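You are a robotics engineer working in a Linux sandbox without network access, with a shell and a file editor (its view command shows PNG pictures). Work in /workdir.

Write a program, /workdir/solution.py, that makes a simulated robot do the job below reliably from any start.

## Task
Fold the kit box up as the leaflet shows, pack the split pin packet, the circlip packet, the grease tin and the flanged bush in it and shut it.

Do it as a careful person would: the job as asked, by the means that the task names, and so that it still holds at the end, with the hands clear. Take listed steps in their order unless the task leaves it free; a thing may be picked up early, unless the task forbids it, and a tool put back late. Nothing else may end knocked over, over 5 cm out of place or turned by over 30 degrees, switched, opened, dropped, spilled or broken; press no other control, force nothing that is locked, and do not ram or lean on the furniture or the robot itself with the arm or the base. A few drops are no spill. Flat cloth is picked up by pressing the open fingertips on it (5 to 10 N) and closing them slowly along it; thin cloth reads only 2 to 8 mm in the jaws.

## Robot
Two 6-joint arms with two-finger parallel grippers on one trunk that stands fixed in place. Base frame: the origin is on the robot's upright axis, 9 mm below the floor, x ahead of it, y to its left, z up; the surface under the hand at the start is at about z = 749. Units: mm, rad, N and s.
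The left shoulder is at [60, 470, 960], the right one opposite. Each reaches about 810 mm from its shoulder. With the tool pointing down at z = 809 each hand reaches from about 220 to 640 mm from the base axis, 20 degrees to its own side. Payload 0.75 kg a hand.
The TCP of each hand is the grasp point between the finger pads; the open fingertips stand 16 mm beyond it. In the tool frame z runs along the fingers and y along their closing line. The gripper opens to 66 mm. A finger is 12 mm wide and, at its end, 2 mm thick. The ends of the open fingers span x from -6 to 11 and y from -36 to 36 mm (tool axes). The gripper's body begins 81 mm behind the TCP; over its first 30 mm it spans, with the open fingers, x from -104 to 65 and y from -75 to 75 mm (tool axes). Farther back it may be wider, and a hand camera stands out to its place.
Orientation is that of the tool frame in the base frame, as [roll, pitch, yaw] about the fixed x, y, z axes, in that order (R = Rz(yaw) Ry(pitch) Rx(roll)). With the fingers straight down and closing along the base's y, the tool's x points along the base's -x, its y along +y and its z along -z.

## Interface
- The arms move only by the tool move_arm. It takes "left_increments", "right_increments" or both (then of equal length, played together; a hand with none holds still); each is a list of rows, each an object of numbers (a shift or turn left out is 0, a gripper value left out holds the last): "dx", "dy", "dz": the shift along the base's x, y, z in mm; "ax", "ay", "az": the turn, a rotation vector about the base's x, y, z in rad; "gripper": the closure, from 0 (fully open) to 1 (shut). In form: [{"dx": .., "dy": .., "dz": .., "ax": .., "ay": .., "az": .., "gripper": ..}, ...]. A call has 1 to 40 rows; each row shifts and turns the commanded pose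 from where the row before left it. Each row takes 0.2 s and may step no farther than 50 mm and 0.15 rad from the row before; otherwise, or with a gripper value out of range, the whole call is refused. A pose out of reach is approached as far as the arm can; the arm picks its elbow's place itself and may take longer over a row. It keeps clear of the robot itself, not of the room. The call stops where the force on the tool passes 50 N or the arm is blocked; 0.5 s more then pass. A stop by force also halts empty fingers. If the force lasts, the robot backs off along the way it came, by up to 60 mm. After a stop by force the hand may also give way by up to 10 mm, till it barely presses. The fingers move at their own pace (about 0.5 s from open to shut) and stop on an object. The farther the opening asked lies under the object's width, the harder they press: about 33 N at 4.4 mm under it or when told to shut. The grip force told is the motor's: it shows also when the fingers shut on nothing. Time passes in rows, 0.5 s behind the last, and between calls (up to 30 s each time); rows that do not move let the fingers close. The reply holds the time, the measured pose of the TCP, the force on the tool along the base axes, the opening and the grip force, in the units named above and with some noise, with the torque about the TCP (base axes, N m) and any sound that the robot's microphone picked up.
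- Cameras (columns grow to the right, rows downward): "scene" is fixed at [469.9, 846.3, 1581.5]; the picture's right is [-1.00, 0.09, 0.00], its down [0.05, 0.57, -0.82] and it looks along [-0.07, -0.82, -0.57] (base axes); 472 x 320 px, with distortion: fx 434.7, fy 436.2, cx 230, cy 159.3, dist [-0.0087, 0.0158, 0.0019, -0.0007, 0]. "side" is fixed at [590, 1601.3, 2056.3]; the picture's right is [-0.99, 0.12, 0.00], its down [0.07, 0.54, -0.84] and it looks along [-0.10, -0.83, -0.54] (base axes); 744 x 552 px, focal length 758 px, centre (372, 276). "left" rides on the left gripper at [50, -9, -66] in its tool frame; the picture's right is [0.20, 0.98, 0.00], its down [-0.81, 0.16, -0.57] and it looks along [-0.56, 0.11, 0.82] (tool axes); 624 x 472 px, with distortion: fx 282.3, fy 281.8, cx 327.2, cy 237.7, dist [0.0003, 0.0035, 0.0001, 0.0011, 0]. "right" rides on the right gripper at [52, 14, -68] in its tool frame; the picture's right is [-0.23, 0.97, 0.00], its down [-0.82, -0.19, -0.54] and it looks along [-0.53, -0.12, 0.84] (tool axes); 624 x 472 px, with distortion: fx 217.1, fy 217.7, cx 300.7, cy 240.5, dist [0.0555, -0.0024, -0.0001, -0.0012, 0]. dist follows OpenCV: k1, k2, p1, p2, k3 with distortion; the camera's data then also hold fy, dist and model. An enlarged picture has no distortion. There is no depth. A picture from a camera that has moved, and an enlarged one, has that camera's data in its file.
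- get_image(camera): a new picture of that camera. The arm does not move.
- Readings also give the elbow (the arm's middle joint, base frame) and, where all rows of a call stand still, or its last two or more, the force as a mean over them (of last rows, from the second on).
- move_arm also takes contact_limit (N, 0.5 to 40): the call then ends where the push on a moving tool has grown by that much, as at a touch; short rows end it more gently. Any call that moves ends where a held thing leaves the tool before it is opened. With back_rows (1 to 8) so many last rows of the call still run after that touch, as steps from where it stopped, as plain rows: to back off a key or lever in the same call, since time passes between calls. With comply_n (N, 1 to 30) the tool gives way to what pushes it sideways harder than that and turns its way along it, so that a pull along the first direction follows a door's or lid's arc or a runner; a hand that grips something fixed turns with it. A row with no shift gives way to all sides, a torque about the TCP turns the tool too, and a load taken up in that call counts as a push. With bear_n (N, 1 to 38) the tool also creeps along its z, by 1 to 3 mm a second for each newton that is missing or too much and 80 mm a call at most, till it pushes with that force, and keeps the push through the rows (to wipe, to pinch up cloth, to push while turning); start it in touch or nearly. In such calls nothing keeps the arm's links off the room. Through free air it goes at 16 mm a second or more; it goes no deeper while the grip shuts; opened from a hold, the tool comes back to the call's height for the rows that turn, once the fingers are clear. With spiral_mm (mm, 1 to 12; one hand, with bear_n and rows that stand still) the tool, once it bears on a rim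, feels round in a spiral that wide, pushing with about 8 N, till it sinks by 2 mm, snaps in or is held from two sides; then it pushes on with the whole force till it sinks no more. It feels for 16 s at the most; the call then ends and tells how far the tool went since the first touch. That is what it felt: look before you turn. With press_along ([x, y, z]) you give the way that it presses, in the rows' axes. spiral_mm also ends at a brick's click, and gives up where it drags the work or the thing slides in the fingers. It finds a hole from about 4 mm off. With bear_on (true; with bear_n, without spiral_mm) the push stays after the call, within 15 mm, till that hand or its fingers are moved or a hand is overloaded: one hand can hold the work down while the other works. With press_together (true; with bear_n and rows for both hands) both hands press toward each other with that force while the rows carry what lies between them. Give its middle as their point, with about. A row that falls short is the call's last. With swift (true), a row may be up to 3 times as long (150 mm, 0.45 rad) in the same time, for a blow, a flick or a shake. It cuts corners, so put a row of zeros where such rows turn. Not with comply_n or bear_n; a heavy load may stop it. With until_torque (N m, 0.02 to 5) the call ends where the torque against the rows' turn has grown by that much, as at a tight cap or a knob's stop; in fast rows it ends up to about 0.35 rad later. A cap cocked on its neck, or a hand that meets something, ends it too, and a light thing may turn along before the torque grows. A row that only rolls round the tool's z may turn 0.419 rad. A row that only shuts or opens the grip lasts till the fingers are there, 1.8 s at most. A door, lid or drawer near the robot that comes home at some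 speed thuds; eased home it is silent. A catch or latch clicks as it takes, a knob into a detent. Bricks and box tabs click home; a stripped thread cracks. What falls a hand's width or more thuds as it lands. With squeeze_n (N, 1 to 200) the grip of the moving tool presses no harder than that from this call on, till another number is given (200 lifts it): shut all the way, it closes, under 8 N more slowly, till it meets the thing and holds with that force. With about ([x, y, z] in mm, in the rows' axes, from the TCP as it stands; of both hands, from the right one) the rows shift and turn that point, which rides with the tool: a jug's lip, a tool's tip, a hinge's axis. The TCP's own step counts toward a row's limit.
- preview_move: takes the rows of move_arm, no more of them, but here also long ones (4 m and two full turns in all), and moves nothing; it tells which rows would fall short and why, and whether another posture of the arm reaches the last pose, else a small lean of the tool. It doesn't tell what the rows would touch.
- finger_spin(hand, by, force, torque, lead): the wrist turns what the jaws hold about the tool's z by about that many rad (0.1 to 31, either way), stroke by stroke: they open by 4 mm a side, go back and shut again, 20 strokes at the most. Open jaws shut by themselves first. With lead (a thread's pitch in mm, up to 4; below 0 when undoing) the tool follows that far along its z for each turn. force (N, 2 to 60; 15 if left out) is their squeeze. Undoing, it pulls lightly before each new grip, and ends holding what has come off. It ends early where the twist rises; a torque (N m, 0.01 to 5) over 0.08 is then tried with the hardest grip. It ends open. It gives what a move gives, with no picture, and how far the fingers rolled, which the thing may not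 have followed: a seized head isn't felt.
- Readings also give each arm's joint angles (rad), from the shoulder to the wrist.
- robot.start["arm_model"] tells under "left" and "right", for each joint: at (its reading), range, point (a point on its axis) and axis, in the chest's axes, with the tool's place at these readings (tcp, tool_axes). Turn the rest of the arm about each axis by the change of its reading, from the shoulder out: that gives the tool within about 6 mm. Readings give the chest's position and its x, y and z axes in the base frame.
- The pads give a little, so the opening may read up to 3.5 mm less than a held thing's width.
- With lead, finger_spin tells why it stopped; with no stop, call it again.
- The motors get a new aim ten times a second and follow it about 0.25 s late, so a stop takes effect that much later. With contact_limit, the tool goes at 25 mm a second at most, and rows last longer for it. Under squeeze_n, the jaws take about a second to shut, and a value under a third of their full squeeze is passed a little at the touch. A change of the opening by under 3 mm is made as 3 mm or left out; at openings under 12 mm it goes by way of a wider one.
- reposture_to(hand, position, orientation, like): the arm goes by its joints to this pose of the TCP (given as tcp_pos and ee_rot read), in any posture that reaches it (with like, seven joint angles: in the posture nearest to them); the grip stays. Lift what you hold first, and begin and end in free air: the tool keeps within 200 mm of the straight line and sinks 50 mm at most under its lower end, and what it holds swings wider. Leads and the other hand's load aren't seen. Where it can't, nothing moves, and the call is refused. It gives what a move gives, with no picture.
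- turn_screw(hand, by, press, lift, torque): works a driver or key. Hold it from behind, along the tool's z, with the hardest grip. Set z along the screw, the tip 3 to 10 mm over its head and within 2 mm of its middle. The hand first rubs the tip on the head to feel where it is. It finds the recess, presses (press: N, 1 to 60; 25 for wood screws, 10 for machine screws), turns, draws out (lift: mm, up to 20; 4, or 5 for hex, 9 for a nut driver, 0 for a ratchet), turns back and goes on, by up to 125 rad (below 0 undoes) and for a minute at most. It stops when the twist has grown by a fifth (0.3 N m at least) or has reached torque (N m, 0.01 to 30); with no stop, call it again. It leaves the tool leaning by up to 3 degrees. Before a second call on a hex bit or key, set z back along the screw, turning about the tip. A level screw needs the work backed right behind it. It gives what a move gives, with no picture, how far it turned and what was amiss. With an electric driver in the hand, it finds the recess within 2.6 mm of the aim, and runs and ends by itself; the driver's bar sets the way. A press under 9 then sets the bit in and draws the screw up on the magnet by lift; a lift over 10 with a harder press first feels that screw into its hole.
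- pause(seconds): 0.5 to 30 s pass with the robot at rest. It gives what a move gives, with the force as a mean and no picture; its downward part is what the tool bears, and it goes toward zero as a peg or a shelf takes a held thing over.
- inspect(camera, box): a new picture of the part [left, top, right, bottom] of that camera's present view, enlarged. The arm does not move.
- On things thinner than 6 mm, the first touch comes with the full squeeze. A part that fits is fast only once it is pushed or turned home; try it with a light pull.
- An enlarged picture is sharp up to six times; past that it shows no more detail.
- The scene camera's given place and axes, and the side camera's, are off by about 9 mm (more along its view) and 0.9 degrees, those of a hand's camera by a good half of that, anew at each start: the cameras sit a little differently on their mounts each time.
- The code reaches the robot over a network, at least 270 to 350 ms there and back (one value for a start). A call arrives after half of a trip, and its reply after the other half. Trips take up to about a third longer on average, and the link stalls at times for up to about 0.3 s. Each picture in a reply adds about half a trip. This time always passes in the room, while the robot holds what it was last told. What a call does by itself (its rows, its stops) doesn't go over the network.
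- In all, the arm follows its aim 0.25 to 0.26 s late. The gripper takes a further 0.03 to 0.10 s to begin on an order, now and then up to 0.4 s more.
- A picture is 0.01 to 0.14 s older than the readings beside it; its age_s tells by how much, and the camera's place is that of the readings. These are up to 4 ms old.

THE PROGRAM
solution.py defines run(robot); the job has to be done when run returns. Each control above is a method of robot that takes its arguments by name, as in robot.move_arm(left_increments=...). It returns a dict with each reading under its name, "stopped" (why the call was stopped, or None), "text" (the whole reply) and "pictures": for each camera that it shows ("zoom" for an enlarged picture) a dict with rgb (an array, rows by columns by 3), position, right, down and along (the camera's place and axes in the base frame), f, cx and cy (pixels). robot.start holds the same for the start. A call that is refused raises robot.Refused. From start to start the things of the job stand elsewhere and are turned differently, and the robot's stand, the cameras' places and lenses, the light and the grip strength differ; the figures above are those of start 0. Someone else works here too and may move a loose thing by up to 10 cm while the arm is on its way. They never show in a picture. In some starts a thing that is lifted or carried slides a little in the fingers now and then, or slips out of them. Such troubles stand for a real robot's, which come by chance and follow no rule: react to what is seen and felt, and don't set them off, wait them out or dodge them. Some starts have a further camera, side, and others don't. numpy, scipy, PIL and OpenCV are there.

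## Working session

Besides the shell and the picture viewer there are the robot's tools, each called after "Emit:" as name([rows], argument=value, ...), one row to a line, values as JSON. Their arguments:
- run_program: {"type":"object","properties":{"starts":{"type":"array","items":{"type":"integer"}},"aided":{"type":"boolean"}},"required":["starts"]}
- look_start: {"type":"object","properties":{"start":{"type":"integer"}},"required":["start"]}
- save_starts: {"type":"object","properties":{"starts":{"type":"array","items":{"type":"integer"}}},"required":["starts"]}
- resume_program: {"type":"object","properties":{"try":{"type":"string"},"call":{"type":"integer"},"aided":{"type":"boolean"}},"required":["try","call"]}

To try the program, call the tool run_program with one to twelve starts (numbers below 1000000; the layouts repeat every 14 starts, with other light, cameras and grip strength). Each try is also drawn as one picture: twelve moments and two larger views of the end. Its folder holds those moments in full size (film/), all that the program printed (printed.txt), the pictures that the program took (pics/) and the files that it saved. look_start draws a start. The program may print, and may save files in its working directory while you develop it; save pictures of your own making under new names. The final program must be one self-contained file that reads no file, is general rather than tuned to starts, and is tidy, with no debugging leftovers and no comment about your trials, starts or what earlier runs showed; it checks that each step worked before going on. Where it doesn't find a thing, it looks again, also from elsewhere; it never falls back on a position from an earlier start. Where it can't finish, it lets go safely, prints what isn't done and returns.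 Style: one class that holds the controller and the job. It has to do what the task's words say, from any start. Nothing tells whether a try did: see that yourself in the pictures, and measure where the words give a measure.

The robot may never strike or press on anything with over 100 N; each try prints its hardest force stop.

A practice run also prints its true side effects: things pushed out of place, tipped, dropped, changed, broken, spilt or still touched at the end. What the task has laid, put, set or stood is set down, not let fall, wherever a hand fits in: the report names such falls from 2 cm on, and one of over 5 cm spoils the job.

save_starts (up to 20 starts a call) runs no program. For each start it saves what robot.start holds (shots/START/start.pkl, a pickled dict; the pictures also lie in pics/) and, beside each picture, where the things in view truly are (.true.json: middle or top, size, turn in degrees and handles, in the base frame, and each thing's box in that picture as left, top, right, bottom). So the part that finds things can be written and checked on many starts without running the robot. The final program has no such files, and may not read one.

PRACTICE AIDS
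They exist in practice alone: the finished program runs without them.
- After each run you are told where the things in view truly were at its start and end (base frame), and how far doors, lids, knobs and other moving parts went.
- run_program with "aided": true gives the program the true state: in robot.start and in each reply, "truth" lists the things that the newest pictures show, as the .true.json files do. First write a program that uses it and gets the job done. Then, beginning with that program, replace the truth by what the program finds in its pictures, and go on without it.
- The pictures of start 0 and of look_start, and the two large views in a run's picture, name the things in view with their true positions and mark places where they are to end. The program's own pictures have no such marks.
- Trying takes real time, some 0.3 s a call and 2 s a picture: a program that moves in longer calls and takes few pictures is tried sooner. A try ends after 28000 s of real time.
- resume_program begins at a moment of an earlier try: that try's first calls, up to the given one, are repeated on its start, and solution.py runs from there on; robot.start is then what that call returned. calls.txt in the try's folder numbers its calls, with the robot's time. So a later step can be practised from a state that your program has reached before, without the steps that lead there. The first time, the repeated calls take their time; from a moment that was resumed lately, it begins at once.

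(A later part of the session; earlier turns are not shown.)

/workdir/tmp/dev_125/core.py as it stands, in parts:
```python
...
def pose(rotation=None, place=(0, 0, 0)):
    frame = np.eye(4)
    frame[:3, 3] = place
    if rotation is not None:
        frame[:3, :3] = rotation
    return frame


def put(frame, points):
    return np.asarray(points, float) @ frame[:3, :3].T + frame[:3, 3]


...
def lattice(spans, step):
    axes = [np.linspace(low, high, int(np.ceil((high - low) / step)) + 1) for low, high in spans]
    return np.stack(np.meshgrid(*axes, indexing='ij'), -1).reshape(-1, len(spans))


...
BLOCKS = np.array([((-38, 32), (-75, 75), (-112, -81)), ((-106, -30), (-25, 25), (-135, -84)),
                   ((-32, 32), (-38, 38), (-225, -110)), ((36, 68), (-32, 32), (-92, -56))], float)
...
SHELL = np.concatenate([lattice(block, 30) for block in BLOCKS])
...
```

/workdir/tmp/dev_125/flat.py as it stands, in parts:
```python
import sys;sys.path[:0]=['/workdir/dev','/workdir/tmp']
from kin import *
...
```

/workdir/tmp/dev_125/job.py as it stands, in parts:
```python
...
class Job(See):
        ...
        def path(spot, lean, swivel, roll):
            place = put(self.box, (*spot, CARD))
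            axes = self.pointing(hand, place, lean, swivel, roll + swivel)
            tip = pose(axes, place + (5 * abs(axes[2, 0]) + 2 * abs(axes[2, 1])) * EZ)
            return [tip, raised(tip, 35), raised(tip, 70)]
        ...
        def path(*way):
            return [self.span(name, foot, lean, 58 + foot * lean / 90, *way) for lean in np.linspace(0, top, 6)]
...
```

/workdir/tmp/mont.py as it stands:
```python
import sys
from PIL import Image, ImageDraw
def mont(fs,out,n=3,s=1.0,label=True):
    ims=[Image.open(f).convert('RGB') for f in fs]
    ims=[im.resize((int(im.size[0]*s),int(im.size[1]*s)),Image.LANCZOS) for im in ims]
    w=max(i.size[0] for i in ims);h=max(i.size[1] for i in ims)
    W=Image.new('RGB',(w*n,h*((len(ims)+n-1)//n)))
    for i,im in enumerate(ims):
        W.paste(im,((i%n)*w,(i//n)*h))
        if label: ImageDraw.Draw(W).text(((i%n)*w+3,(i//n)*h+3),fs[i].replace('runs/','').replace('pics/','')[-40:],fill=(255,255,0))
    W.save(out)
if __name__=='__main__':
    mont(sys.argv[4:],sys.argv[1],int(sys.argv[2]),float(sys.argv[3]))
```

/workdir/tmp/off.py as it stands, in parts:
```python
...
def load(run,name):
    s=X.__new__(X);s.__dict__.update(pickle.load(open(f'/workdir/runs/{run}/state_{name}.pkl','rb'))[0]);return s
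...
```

View /workdir/tmp/m1.png

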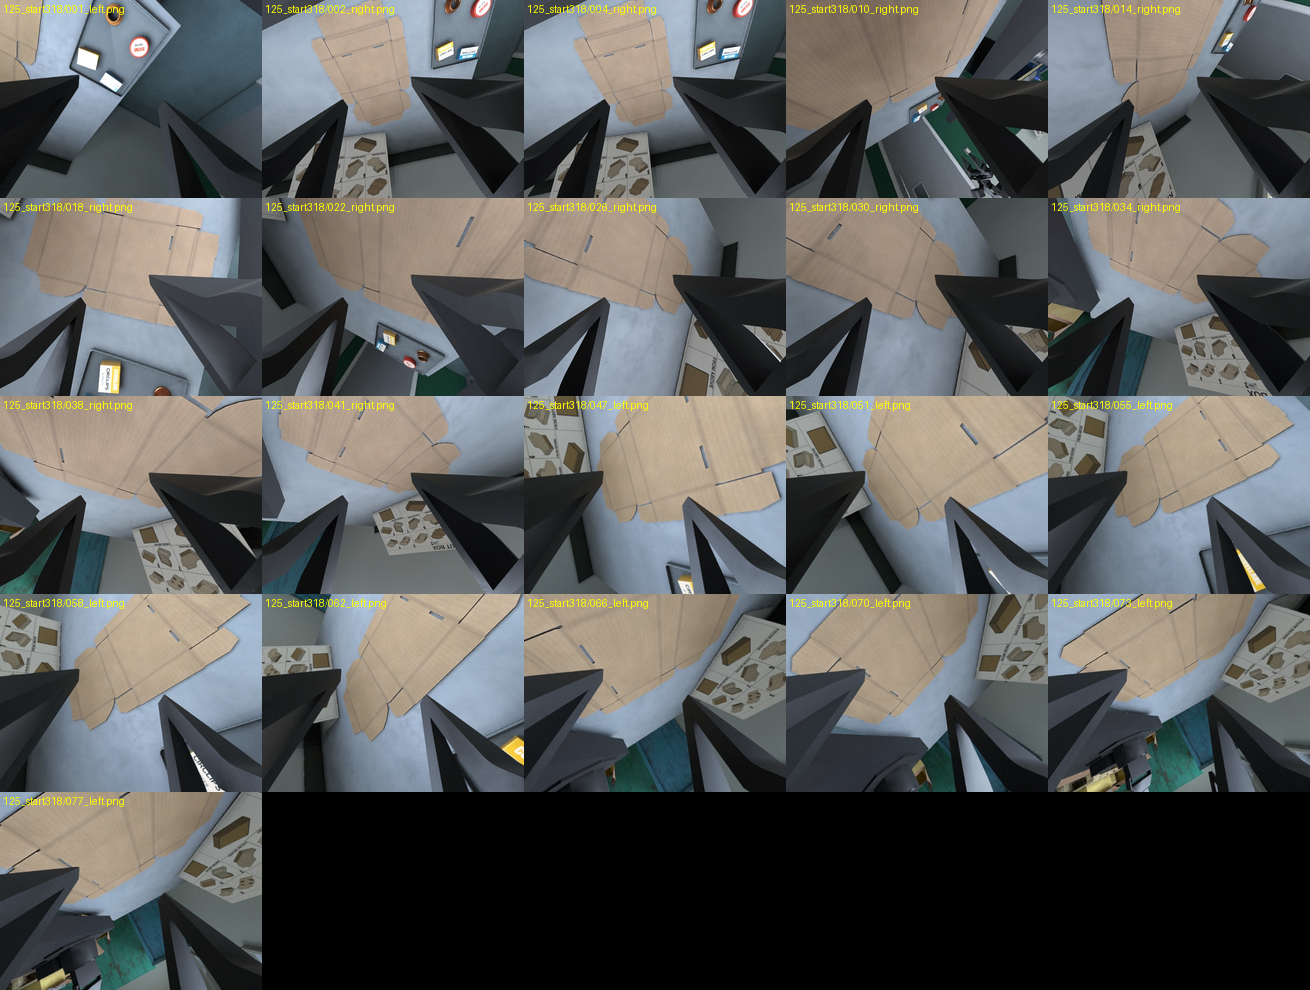

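```bash
cd /workdir; P=runs/125_start318/pics; python tmp/mont.py tmp/m1.png 3 0.55 $P/589_right.png $P/592_right.png $P/595_right.png $P/621_right.png $P/625_right.png $P/631_right.png; for n in 589 592 595 621 625 631; do python -c "import json;d=json.load(open('$P/${n}_right.json'));print($n,d['position'],d['along'])"; done; sed -n 24,52p dev/see.py; grep -n "def calibrate" -A50 dev/core.py
```

```text
589 [574.1, -454.2, 1050.2] [0.7784, -0.0731, -0.6235]
592 [607.4, -543.3, 1064.6] [0.5628, 0.4027, -0.7218]
595 [507.9, -347.3, 1106.4] [0.5237, 0.0346, -0.8512]
621 [579.7, -592.1, 1046.3] [0.6545, 0.3553, -0.6675]
625 [615.6, -429.9, 1052.9] [0.5063, -0.554, -0.6608]
631 [525.0, -429.1, 1108.6] [0.4335, 0.2601, -0.8627]
def disc(radius):
    return cv2.getStructuringElement(cv2.MORPH_ELLIPSE, (2 * radius + 1,) * 2)


def outlines(mask):
    return cv2.findContours(mask, cv2.RETR_EXTERNAL, cv2.CHAIN_APPROX_NONE)[0]


class See(Core):
    fast = ()                               # the creases that no longer move
    creased = ()                            # the panels that have been folded up once
    peak = {}                               # the angle at which each of them was left

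    # ------------------------------------------------------------------ the other things

    def find_leaflet(self, shots):
        """The middle of the leaflet's foot, by its bright border and its dark drawings."""
        marks = [(x, 4, 0, -1) for x in range(-200, 201, 20)]
        marks += [(210 * side, up, side, 0) for side in (1, -1) for up in (17, 50, 85, 145, 230)] * 2
        marks += [(x, up, 0, way) for x in range(60, 141, 20) for up, way in ((17, 1), (85, -1))]
        marks += [(middle + side * half, up, -side, 0) for side in (1, -1) for middle, half, up in (
            (100, 48, 50), (-100, 56, 50), (-52, 34, 145), (50, 30, 145), (150, 45, 145), (-150, 42, 230))]
        x, up, *ways = np.array(marks, float).T
        level = self.box[2, 3] * EZ
        share, place = self.search(shots, 'light', .04, np.c_[x, up / 2, up * .866] + level, np.c_[(*ways, 0 * x)],
                                   ((0, 1200), (-1000, 600)), rad(np.arange(-210, -20, 2.5)), 8)
        self.share = share  # dev
        return place @ pose(place=level) if share > .3 else None

643:    def calibrate(self):
644-        """Finds the joints' zero errors, the cameras' seats and the blank's pose in one fit."""
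645-        told, rough, views, shots = dict(self.mount), self.box, [], []
646-        spread = np.r_[np.tile([.03, .015, .02, .05, .05, .05, .008, .008, .008, 4, 4, 4], 2), .1, 30, 30, 20]
647-
648-        def unpack(x):
649-            x = x * spread
650-            for k, hand in enumerate(HANDS):
651-                own = x[12 * k:12 * k + 12]
652-                self.zero[hand], self.mount[hand] = own[:6], told[hand] @ pose(turn(own[6:9]), own[9:])
653-            self.box = rough @ pose(rz(x[24]), x[25:])
654-
655-        def errors(x):
656-            unpack(x)
657-            parts = [x]
658-            for hand, q, seen, weight in views:
659-                gap = inv(self.box @ seen) @ self.chain(hand, q + self.zero[hand])[2] @ self.mount[hand]
660-                parts.append(weight @ np.r_[200 * turn_of(gap[:3, :3]), gap[:3, 3]])
661-            return np.concatenate(parts)
662-
663-        x = np.zeros(len(spread))
664-        for hand in ('right', 'left'):
665-            for q in self.viewpoints(hand, 9):
666-                self.swing(hand, q, width=OPEN)
667-                self.wait(.5)
668-                shot = self.shoot(hand)
669-                shots.append(shot)
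670-                slack = np.interp(sum(view[0] == hand for view in views), (0, 1, 3, 4), (.22, .14, .14, .05))
671-                if self.align(shot, slack):
672-                    views.append((hand, shot['q'], inv(self.box) @ shot['pose'], shot['weight']))
673-                    x = least_squares(errors, x, loss='soft_l1', f_scale=2, max_nfev=15).x
674-                    unpack(x)
675-            self.swing(hand, self.rest[hand])
676-            if sum(view[0] == hand for view in views) < 4:
677-                raise RuntimeError(f'the {hand} camera has too few views of the blank')
678-        misfits = norm(errors(x)[len(x):].reshape(-1, 6), axis=1)
679-        print('calibration', len(views), np.round(misfits, 1), np.abs(x).max().round(1))  # dev
680-        if np.percentile(misfits, 80) > 8 or misfits[-1] > 15 or np.abs(x).max() > 6:
681-            raise RuntimeError('the views of the blank do not agree')
682-        return shots
```

View /workdir/tmp/m1.png

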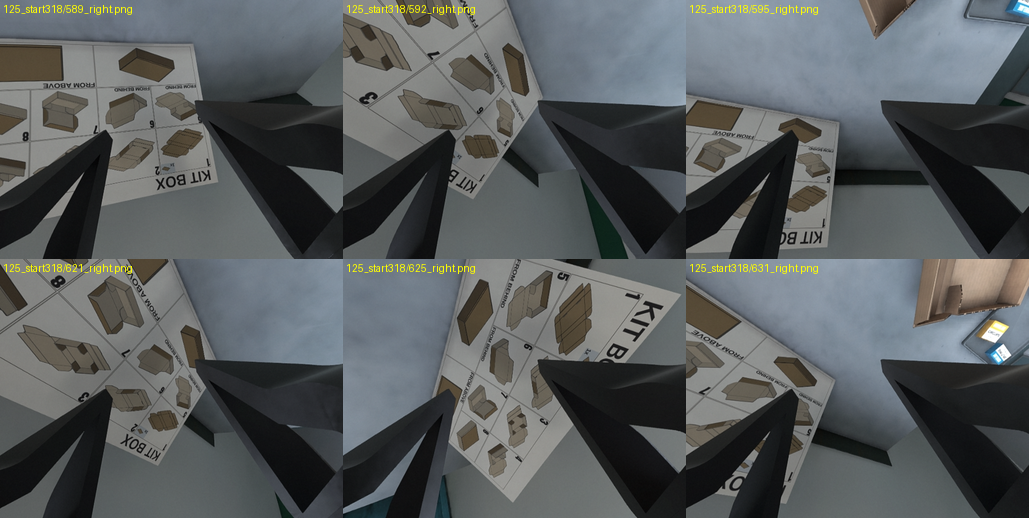

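```bash
cd /workdir; grep -n "self.lens\b\|self.lens\[\|self.lens " dev/*.py; grep -n "^LOW\|^HIGH\|^BLOCKS" -A1 dev/core.py; grep -n "def joints_for" -A26 dev/core.py; grep -n "def solve" -A32 dev/core.py; sed -n 236,262p runs/125_start322/calls.txt | tr '\n' ';'; ls runs/125_start322/pics | grep left.json | tail -6; ls runs/125_start322/film
```

```text
dev/core.py:186:        self.lens = {name: {k: v for k, v in shot.items() if k != 'rgb'}
dev/core.py:433:            lens = self.lens[camera]
90:LOW = np.array([-3.05, -1.81, 0.25, -3.05, -1.83, -3.05])
91:HIGH = np.array([3.05, 1.22, 3.10, 3.05, 2.19, 3.05])
92-GIVE = np.array([18, 4, 4, 40, 15, 40]) * 1e-3         # rad per N m
--
99:BLOCKS = np.array([((-38, 32), (-75, 75), (-112, -81)), ((-106, -30), (-25, 25), (-135, -84)),
100-                   ((-32, 32), (-38, 38), (-225, -110)), ((36, 68), (-32, 32), (-92, -56))], float)
242:    def joints_for(self, hand, tip, near):
243-        zero = self.zero[hand]
244-        return self.solve(hand, tip @ inv(TIP), None if near is None else near + zero) - zero
245-
246-    def tip(self, hand):
247-        """Where the fingertips truly are."""
248-        return self.tip_at(hand, self.joints(hand))
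249-
250-    def wanted(self, hand):
251-        """Where the fingertips were last sent."""
252-        return self.tip_at(hand, self.goal[hand])
253-
254-    # ------------------------------------------------------------------ motion
255-
256-    def lag_terms(self, hand, q, drift, relief=0):
257-        """Maps the lag model (aim offset, sag, friction, local rest) to each joint's lag in rad."""
258-        axes, points, tool = self.chain(hand, q)
259-        weights = ((1, .79, .27 * points[1] + .73 * points[2]), (2, .73, .37 * points[2] + .63 * points[3]),
260-                   (5, .96, put(tool, (-15, 0, -106))))
261-        load = np.zeros(6)
262-        for last, mass, place in weights:
263-            load[:last + 1] += (np.cross(place - points, -9.81e-3 * mass * EZ) * axes).sum(1)[:last + 1]
264-        slope = np.r_[np.cross(axes, tool[:3, 3] - points).T * 1e-3, axes.T * .2]
265-        offset = np.linalg.solve(slope.T @ slope + 1e-4 * np.eye(6), slope.T) * [1, 1, 1, .2, .2, .2]
266-        return 1e-3 * np.c_[offset, np.diag(load)[:, [1, 2, 4]], -np.diag(drift),
267-                            -np.eye(6)[1] * drift * np.abs(load - relief), np.eye(6)]
268-
205:    def solve(self, hand, tool, near):
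206-        """The joint angles nearest to `near` for a tool frame; out of reach, the stretched arm."""
207-        wrist = tool[:3, 3] - HAND * tool[:3, 2] - self.shoulder[hand]
208-        upper, crank = norm(UPPER_ARM), np.arctan2(UPPER_ARM[0], UPPER_ARM[2])
209-        bend = np.arccos(np.clip((wrist @ wrist - upper ** 2 - FOREARM ** 2) / (2 * upper * FOREARM), -1, 1))
210-        lean = (np.arctan2(np.hypot(*wrist[:2]), wrist[2])
211-                - np.arctan2(FOREARM * np.sin(bend), upper + FOREARM * np.cos(bend)))
212-        waist = np.arctan2(wrist[1], wrist[0])
213-        m = (rz(waist) @ ry(lean + bend)).T @ tool[:3, :3]
214-        q = np.array([waist, lean - crank, bend + crank, np.arctan2(m[1, 2], m[0, 2]),
215-                      np.arccos(np.clip(m[2, 2], -1, 1)), np.arctan2(m[2, 1], -m[2, 0])])
216-        if near is None:
217-            return q
218-        flipped = q + [0, 0, 0, np.pi, -2 * q[4], np.pi]
219-        options = [near + (x - near + np.pi) % (2 * np.pi) - np.pi for x in (q, flipped)]
220-        return min(options, key=lambda x: np.abs(x - near).sum())
221-
222-    def reading(self, hand):
223-        """The tool frame as the motors tell it."""
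224-        return pose(Rotation.from_euler('xyz', self.now[hand + '_ee_rot']).as_matrix(),
225-                    self.now[hand + '_tcp_pos'])
226-
227-    def joints(self, hand):
228-        """The joint readings, refined by the tool's pose, which is told more finely."""
229-        if self.dry:
230-            return self.goal[hand]
231-        s = HANDS[hand]
232-        told = np.delete(self.now[hand + '_joint angles'], 2) * [s, 1, 1, s, 1, s]
233-        tool = self.reading(hand)
234-        axes, points, model = self.chain(hand, told)
235-        miss = np.r_[(tool[:3, 3] - model[:3, 3]) / .1, turn_of(tool[:3, :3] @ model[:3, :3].T) / 1e-3]
236-        slope = np.r_[np.cross(axes, model[:3, 3] - points).T / .1, axes.T / 1e-3]
237-        return told + np.linalg.solve(slope.T @ slope + np.eye(6) / 7e-4 ** 2, slope.T @ miss)
236 543.4 s move_arm;237 543.7 s inspect;238 544.2 s inspect;239 544.8 s get_image;240 558.8 s move_arm;241 560.2 s move_arm;242 567.3 s move_arm;243 570.0 s move_arm;244 571.0 s move_arm;245 572.1 s move_arm;246 573.2 s move_arm;247 575.0 s move_arm;248 579.1 s move_arm;249 580.9 s move_arm;250 582.1 s move_arm;251 583.7 s move_arm;252 589.6 s move_arm;253 594.5 s pause;254 597.5 s move_arm;255 599.1 s move_arm;256 601.0 s move_arm;257 601.3 s inspect;258 601.9 s inspect;259 602.4 s get_image;260 610.0 s move_arm;261 611.9 s move_arm;262 613.4 s move_arm;077_left.json
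232_left.json
246_left.json
260_left.json
323_left.json
334_left.json
00_0s.png
01_22s.png
02_49s.png
03_80s.png
04_104s.png
05_139s.png
06_196s.png
07_252s.png
08_314s.png
09_421s.png
10_543s.png
11_661s.png
```

```bash
cd /workdir; sed -n 170,192p dev/core.py; cat > solution.py <<'E'
import pickle
def run(robot):
    s=robot.start
    pickle.dump({k:v for k,v in s.items() if k!='pictures'},open('now.pkl','wb'))
    for h in('left','right'): print(h,s[h+'_joint angles'],s[h+'_tcp_pos'],s[h+'_ee_rot'],s[h+'_gripper_width'])
E
```

```text
        self.shoulder = {h: chest + robot.start['arm_model'][h]['point'][1] for h in HANDS}
        self.zero = {h: np.zeros(6) for h in HANDS}          # true joint angles less the readings
        self.mount = {}                                      # each hand camera in its tool frame
        self.aim = {h: pose(place=8 * EZ) @ self.reading(h) for h in HANDS}      # the commanded pose
        self.drift = {h: np.zeros(6) for h in HANDS}         # the way each joint last moved
        self.push = {h: np.zeros(3) for h in HANDS}
        self.width = {h: self.now[h + '_gripper_width'] for h in HANDS}
        self.goal = {h: self.joints(h) for h in HANDS}
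        self.lag, self.lag_spread = {}, {}
        for hand in HANDS:
            self.lag[hand] = np.r_[np.zeros(6), 2.5, 2, 6, 1.5, 3, 4, 2, 4, 2, 1.4, np.zeros(6)]
            spread = np.r_[3, 3, 4, 15, 15, 8, .5, .5, 5, 1, 2, 2, 1, 2, 1, .4, np.ones(6)]
            self.lag_spread[hand] = np.diag(spread ** 2)
            self.mount[hand] = inv(self.reading(hand)) @ self.lens_pose(robot.start['pictures'][hand])
        self.fixed = {name: self.lens_pose(shot) for name, shot in robot.start['pictures'].items()
                      if name not in HANDS}
        self.lens = {name: {k: v for k, v in shot.items() if k != 'rgb'}
                     for name, shot in robot.start['pictures'].items()}
        self.rest = {'left': np.array([-.55, -.2, 1.85, 0, 1.45, 0]), 'right': np.array([.3, -.2, 1.85, 0, 1.45, 0])}
        self.box = None
        self.fold = dict.fromkeys(CREASES, 0.0)

    # ------------------------------------------------------------------ kinematics
```

Emit:
resume_program(try="125_start322", call=261)

```text
start 322: the program ran to its end; ended at 612 s after 0 calls; force stops 0; side effects: none; picture: runs/126_start322/film.png
truly, at the start (base frame, mm): kit box middle [269.0, -138.0, 750.0], turned -136.0 degrees; split pin packet middle [563.0, -13.0, 761.0], turned -57.0 degrees; kit box inside top [270.0, -139.0, 752.0], turned -136.0 degrees; circlip packet middle [510.0, -68.0, 761.0], turned -140.0 degrees; grease tin middle [493.0, 52.0, 761.0], turned -48.0 degrees; flanged bush middle [419.0, 29.0, 762.0], turned 90.0 degrees; kit box back wall middle [336.0, -207.0, 750.0], turned to -0.0 degrees (shut 90.0, open 0.0); kit box lid middle [399.0, -273.0, 750.0], turned to 0.0 degrees (shut 90.0, open 0.0); kit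 box left back ear middle [426.0, -120.0, 750.0], turned to 0.0 degrees (shut 90.0, open 0.0); kit box left lid wing middle [484.0, -195.0, 750.0], turned to 0.0 degrees (shut 90.0, open 0.0); kit box left side middle [360.0, -51.0, 750.0], turned to 0.0 degrees (shut 90.0, open 0.0); kit box right back ear middle [244.0, -294.0, 750.0], turned to 0.0 degrees (shut 90.0, open 0.0); kit box lid flap middle [458.0, -336.0, 750.0], turned to 0.0 degrees (shut 90.0, open 0.0); kit box right lid wing middle [317.0, -355.0, 750.0], turned to 0.0 degrees (shut 90.0, open 0.0); kit box right side middle [178.0, -225.0, 750.0], turned to 0.0 degrees (shut 90.0, open 0.0); kit box front wall middle [202.0, -68.0, 750.0], turned to -0.0 degrees (shut 90.0, open 0.0)
truly, at the end (base frame, mm): kit box middle [365.0, -174.0, 750.0], turned -135.0 degrees; split pin packet middle [563.0, -13.0, 761.0], turned -57.0 degrees; kit box inside top [367.0, -175.0, 752.0], turned -135.0 degrees; circlip packet middle [510.0, -68.0, 761.0], turned -140.0 degrees; grease tin middle [493.0, 52.0, 761.0], turned -48.0 degrees; flanged bush middle [419.0, 29.0, 762.0], turned 90.0 degrees; kit box left front ear middle [366.0, -70.0, 777.0], turned to 79.1 degrees (shut 90.0, open 0.0); kit box inner wall middle [258.0, -67.0, 750.0], turned to 0.3 degrees (shut 90.0, open 0.0); kit box wall top middle [278.0, -86.0, 750.0], turned to 0.2 degrees (shut 90.0, open 0.0); kit box left side middle [438.0, -101.0, 775.0], turned to 86.7 degrees (shut 90.0, open 0.0); kit box right front ear middle [260.0, -175.0, 778.0], turned to 79.9 degrees (shut 90.0, open 0.0); kit box front wall middle [297.0, -106.0, 750.0], turned to -0.6 degrees (shut 90.0, open 0.0); kit box left back ear middle [471.0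, -172.0, 776.0], turned to 79.9 degrees (shut 90.0, open 0.0); kit box right side middle [292.0, -248.0, 775.0], turned to 84.4 degrees (shut 90.0, open 0.0); service kit tray middle [506.0, 17.0, 755.0], turned -134.0 degrees; kit box back wall middle [433.0, -242.0, 750.0], turned to 0.0 degrees (shut 90.0, open 0.0)
truly, parts that move: kit box back wall turns from 90 (shut) to 0 (open) degrees: -0 at the start, -0.4 to 0.5 on the way, 0 at the end; kit box lid turns from 90 (shut) to 0 (open) degrees: 0 at the start, 0 to 0.1 on the way, 0 at the end; kit box left back ear turns from 90 (shut) to 0 (open) degrees: 0 at the start, -26.8 to 138 on the way, 79.9 at the end; kit box left lid wing turns from 90 (shut) to 0 (open) degrees: 0 at the start, 0 to 0.2 on the way, 0.2 at the end; kit box left side turns from 90 (shut) to 0 (open) degrees: 0 at the start, 0 to 147.4 on the way, 86.7 at the end; kit box right back ear turns from 90 (shut) to 0 (open) degrees: 0 at the start, -27.8 to 137.6 on the way, 79.7 at the end; kit box lid flap turns from 90 (shut) to 0 (open) degrees: 0 at the start, 0 to 0 on the way, -0 at the end; kit box right lid wing turns from 90 (shut) to 0 (open) degrees: 0 at the start, 0 to 0.4 on the way, 0.4 at the end
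left [1.285, 1.009, 0.0, 0.689, 0.003, 1.461, -1.873] [223.2, -86.5, 831.9] [-3.127, 0.009, -0.014] 0.0
right [0.911, 0.824, 0.0, 1.012, 0.021, 1.503, 0.204] [370.0, -63.5, 845.6] [-3.121, -0.196, -2.442] 30.1
```

```bash
cd /workdir; cp tmp/sol_125.py solution.py
```

```text
(no output)
```

```bash
cd /workdir; grep -n "self.clear(\|self.away(" dev/*.py | cut -c1-110; awk '$2>590 && $2<860' runs/125_start328/calls.txt | sed 's/ s move_arm//; s/ s get_image/G/; s/ s inspect/I/; s/ s pause/P/' | tr '\n' ';'; echo; ls runs/125_start328/pics | grep png | awk -F_ '$1>225 && $1<420' | tr '\n' ' '
```

```text
dev/job.py:360:        self.clear(LEFT)
dev/job.py:369:        self.clear(LEFT)
dev/job.py:384:            self.away(hand)
dev/job.py:413:        self.clear(hand)
dev/job.py:473:        self.clear(RIGHT)
dev/job.py:740:            self.clear(RIGHT)
dev/job.py:747:        self.clear(LEFT)
dev/job.py:914:        self.clear(LEFT)
dev/job.py:1007:            self.clear(LEFT)
dev/job.py:1105:        self.clear(OTHER[hand])
dev/job.py:1297:        self.clear(OTHER[hand])
dev/job.py:1310:        self.clear(OTHER[hand])
dev/job.py:1348:        self.clear(OTHER[hand])
dev/job.py:1404:            self.clear(hand)
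dev/job.py:1443:                self.clear(hand)
268 593.2;269 595.5;270 596.6;271 597.6;272 598.7;273 600.7;274 603.3;275 605.2;276 606.3;277 607.6;278 609.3;279 615.0;280 619.9P;281 623.0;282 624.7;283 626.7;284 627.0I;285 627.6I;286 628.1G;287 637.1;288 639.0;289 640.0;290 641.4;291 642.8;292 648.5;293 653.5P;294 656.5;295 658.2;296 660.1;297 660.5I;298 661.0I;299 661.6G;300 670.2;301 672.2;302 673.3;303 675.0;304 680.9;305 685.8P;306 688.9;307 690.6;308 692.6;309 692.9I;310 693.5I;311 694.0G;312 714.5;313 716.5;314 722.6;315 724.1;316 728.7;317 730.5;318 731.7;319 734.0;320 735.9;321 737.6;322 739.6;323 739.9I;324 740.5I;325 741.1G;326 748.4;327 749.9;328 751.1;329 755.5;330 758.0;331 759.5;332 760.9;333 762.2;334 763.7;335 765.3;336 767.7;337 769.5;338 771.0;339 773.7;340 774.0I;341 774.6I;342 775.2G;343 775.8G;344 782.2;345 783.7;346 785.4;347 786.9;348 788.0;349 789.1;350 789.5I;351 790.1I;352 790.7G;353 792.9;354 794.4;355 794.8G;356 807.7;357 809.1;358 813.6;359 816.2;360 817.7;361 819.1;362 821.8;363 823.4;364 824.9;365 827.6;366 828.0I;367 828.6I;368 829.2G;369 829.7G;370 836.3;371 837.8;372 838.9;373 840.0;374 841.7;375 843.2;376 844.3;377 844.6I;378 845.2I;379 845.8G;380 848.1;381 849.6;382 850.7;383 851.8;384 852.4G;
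226_zoom.png 227_right.png 243_zoom.png 244_zoom.png 245_right.png 256_zoom.png 257_zoom.png 258_right.png 277_zoom.png 278_zoom.png 279_right.png 291_zoom.png 292_zoom.png 293_right.png 304_zoom.png 305_zoom.png 306_right.png 329_zoom.png 330_zoom.png 331_right.png 343_zoom.png 344_zoom.png 345_right.png 356_zoom.png 357_zoom.png 358_right.png 371_zoom.png 372_zoom.png 373_right.png 389_zoom.png 390_zoom.png 391_left.png 392_right.png 399_zoom.png 400_zoom.png 401_right.png 404_right.png 416_zoom.png 417_zoom.png 418_left.png 419_right.png 
```

```bash
cd /workdir; P=runs/125_start328/pics; python tmp/mont.py tmp/m1.png 3 0.45 $P/356_zoom.png $P/371_zoom.png $P/389_zoom.png $P/399_zoom.png $P/416_zoom.png $P/391_left.png; for n in 391 418; do python -c "import json;d=json.load(open('$P/${n}_left.json'));print($n,d['position'],d['along'],d['right'])"; done
```

```text
391 [255.5, -30.9, 863.1] [0.5307, -0.8423, -0.0949] [0.803, 0.4639, 0.3743]
418 [236.2, -16.0, 850.0] [0.5236, -0.8443, -0.1133] [0.8124, 0.4548, 0.365]
```

View /workdir/tmp/m1.png

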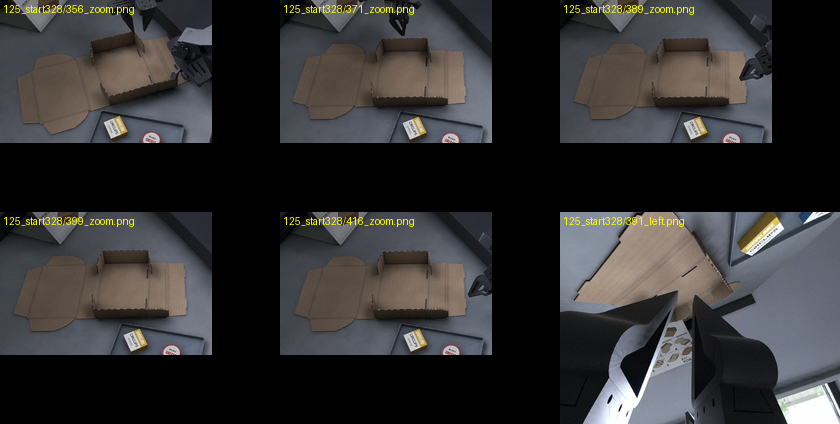

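```bash
cd /workdir; cat > solution.py <<'E'
import pickle
def run(robot):
    s=robot.start
    pickle.dump({k:v for k,v in s.items() if k!='pictures'},open('now.pkl','wb'))
    print(s['text'][:900])
E
cp solution.py tmp/drv_peek.py
```

```text
(no output)
```

Emit:
resume_program(try="125_start328", call=331)

```text
start 328: the program ran to its end; ended at 760 s after 0 calls; force stops 0; side effects: none; picture: runs/127_start328/film.png
truly, at the start (base frame, mm): kit box middle [302.0, -199.0, 747.0], turned -142.0 degrees; split pin packet middle [549.0, 12.0, 758.0], turned 42.0 degrees; kit box inside top [303.0, -200.0, 748.0], turned -142.0 degrees; circlip packet middle [476.0, -65.0, 758.0], turned 83.0 degrees; grease tin middle [420.0, 16.0, 758.0], turned 122.0 degrees; flanged bush middle [469.0, 54.0, 758.0], turned 75.0 degrees; kit box front wall middle [243.0, -122.0, 747.0], turned to -0.0 degrees (shut 90.0, open 0.0); kit box left front ear middle [342.0, -44.0, 747.0], turned to -0.0 degrees (shut 90.0, open 0.0); service kit tray middle [469.0, 11.0, 752.0], turned -135.0 degrees; kit box left side middle [402.0, -121.0, 747.0], turned to 0.0 degrees (shut 90.0, open 0.0); kit box wall top middle [226.0, -100.0, 747.0], turned to -0.0 degrees (shut 90.0, open 0.0); kit box inner wall middle [210.0, -79.0, 747.0], turned to -0.0 degrees (shut 90.0, open 0.0); kit box back wall middle [361.0, -275.0, 747.0], turned to -0.0 degrees (shut 90.0, open 0.0); kit box left back ear middle [461.0, -197.0, 747.0], turned to 0.0 degrees (shut 90.0, open 0.0); kit box right side middle [203.0, -276.0, 747.0], turned to 0.0 degrees (shut 90.0, open 0.0); kit box right back ear middle [261.0, -351.0, 747.0], turned to 0.0 degrees (shut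 90.0, open 0.0)
truly, at the end (base frame, mm): kit box middle [419.0, -242.0, 747.0], turned -122.0 degrees; split pin packet middle [549.0, 12.0, 758.0], turned 42.0 degrees; kit box inside top [420.0, -243.0, 749.0], turned -122.0 degrees; circlip packet middle [476.0, -65.0, 758.0], turned 83.0 degrees; grease tin middle [420.0, 16.0, 758.0], turned 122.0 degrees; flanged bush middle [469.0, 54.0, 758.0], turned 75.0 degrees; kit box left front ear middle [390.0, -103.0, 771.0], turned to 0.2 degrees (shut 90.0, open 0.0); kit box inner wall middle [289.0, -163.0, 747.0], turned to 0.2 degrees (shut 90.0, open 0.0); kit box wall top middle [313.0, -178.0, 747.0], turned to -0.0 degrees (shut 90.0, open 0.0); kit box front wall middle [336.0, -192.0, 747.0], turned to 0.0 degrees (shut 90.0, open 0.0); kit box left side middle [473.0, -154.0, 772.0], turned to 83.5 degrees (shut 90.0, open 0.0); kit box right front ear middle [316.0, -270.0, 776.0], turned to 80.1 degrees (shut 90.0, open 0.0); service kit tray middle [469.0, 11.0, 752.0], turned -135.0 degrees; kit box left back ear middle [521.0, -215.0, 774.0], turned to 80.2 degrees (shut 90.0, open 0.0); kit box right side middle [363.0, -332.0, 771.0], turned to 80.6 degrees (shut 90.0, open 0.0); kit box back wall middle [501.0, -293.0, 747.0], turned to -0.2 degrees (shut 90.0, open 0.0)
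truly, parts that move: kit box front wall turns from 90 (shut) to 0 (open) degrees: -0 at the start, -0.3 to 0.1 on the way, 0 at the end; kit box left front ear turns from 90 (shut) to 0 (open) degrees: -0 at the start, -13.4 to 0.2 on the way, 0.2 at the end; kit box left side turns from 90 (shut) to 0 (open) degrees: 0 at the start, 0 to 140.7 on the way, 83.5 at the end; kit box wall top turns from 90 (shut) to 0 (open) degrees: -0 at the start, -0.2 to -0 on the way, -0 at the end; kit box inner wall turns from 90 (shut) to 0 (open) degrees: -0 at the start, -0 to 0.3 on the way, 0.2 at the end; kit box back wall turns from 90 (shut) to 0 (open) degrees: -0 at the start, -0.4 to 0.5 on the way, -0.2 at the end; kit box left back ear turns from 90 (shut) to 0 (open) degrees: 0 at the start, -13.4 to 138.3 on the way, 80.2 at the end; kit box right side turns from 90 (shut) to 0 (open) degrees: 0 at the start, 0 to 139.5 on the way, 80.6 at the end
t: 759.5
left_tcp_pos: [295.8, -100.9, 786.9]
left_ee_rot: [2.515, 0.546, 1.506]
left_force: [-0.9, 3.4, 2.2]
left_mean force: [-0.8, 3.2, 1.83]
left_wrist_torque: [0.01, 0.02, 0.03]
left_gripper_width: 0.0
left_grasp_force: 20.4
left_joint angles: [1.316, 0.841, 0.0, 1.415, -1.196, 0.475, 0.853]
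left_elbow: [126.0, 215.1, 1114.8]
right_tcp_pos: [353.0, -379.6, 1041.7]
right_ee_rot: [3.14, 0.04, -2.841]
right_force: [0.4, 0.4, 1.4]
right_mean force: [0.31, 0.28, 1.28]
right_wrist_torque: [-0.05, 0.08, -0.01]
right_gripper_width: 36.0
right_grasp_force: 0.0
right_joint angles: [0.298, -0.197, 0.0, 1.85, 0.002, 1.45, -0.003]
right_elbow: [58.9, -470.1, 1265.9]
left joints allow a turn about the tool's z of: [0.0, -2.094]
chest position: [-0.0, -0.0, 960.1]
chest axes: [[1.0, 0.0, 0.0], [0.0, 1.0, 0.0], [0.0, 0.0, 1.0]]
```

```bash
cd /workdir; cp tmp/sol_125.py solution.py
```

```text
(no output)
```

```bash
cd /workdir; cat > tmp/k1.py <<'E'
import sys;sys.path[:0]=['/workdir/dev']
from dbg import *
n=pickle.load(open('runs/127_start328/now.pkl','rb'))
T=pose(Rotation.from_euler('xyz',n['left_ee_rot']).as_matrix(),n['left_tcp_pos']);print(np.round(T,2).tolist())
for b in BLOCKS:
    L=lattice(b,4);P=put(T,L);m=np.maximum(P[:,0]-185,P[:,2]-845);print(b.tolist(),m.min().round(1),P[m.argmin()],L[m.argmin()])
P=put(T,SHELL);print('shell',np.maximum(P[:,0]-185,P[:,2]-845).min())
E
python tmp/k1.py; grep -h "out of reach" runs/11[0-8]_start*/full.txt | sort | uniq -c; ls runs/11[0-8]_start*/full.txt | wc -l; grep -B3 "out of reach" runs/11[0-8]_start*/full.txt | cut -c1-170 | head -40
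```

```text
[[0.06, 0.83, 0.56, 295.8], [0.85, 0.25, -0.46, -100.9], [-0.52, 0.5, -0.69, 786.9], [0.0, 0.0, 0.0, 1.0]]
[[-38.0, 32.0], [-75.0, 75.0], [-112.0, -81.0]] -14.2 [170.8 -74.4 830.4] [  -6.9  -75.  -112. ]
[[-106.0, -30.0], [-25.0, 25.0], [-135.0, -84.0]] 24.8 [209.1 -80.  869.8] [ -30.   -25.  -115.4]
[[-32.0, 32.0], [-38.0, 38.0], [-225.0, -110.0]] 4.0 [189.  -23.5 848.7] [  28.   -38.  -137.8]
[[36.0, 68.0], [-32.0, 32.0], [-92.0, -56.0]] 35.0 [220.  -36.1 815.9] [ 36. -32. -92.]
shell -13.311133092496306
      1   out of reach left
37
runs/115_start286/full.txt-   {'limits': 4024, 'thing': 424, 'platform': 268, 'wrist': 30, 'bench': 14}
runs/115_start286/full.txt-   choose r (-1, 40, 20) limits 17
runs/115_start286/full.txt-   choose l ((-80, -160), 45, 30, 45) thing -1
runs/115_start286/full.txt:  out of reach left
```

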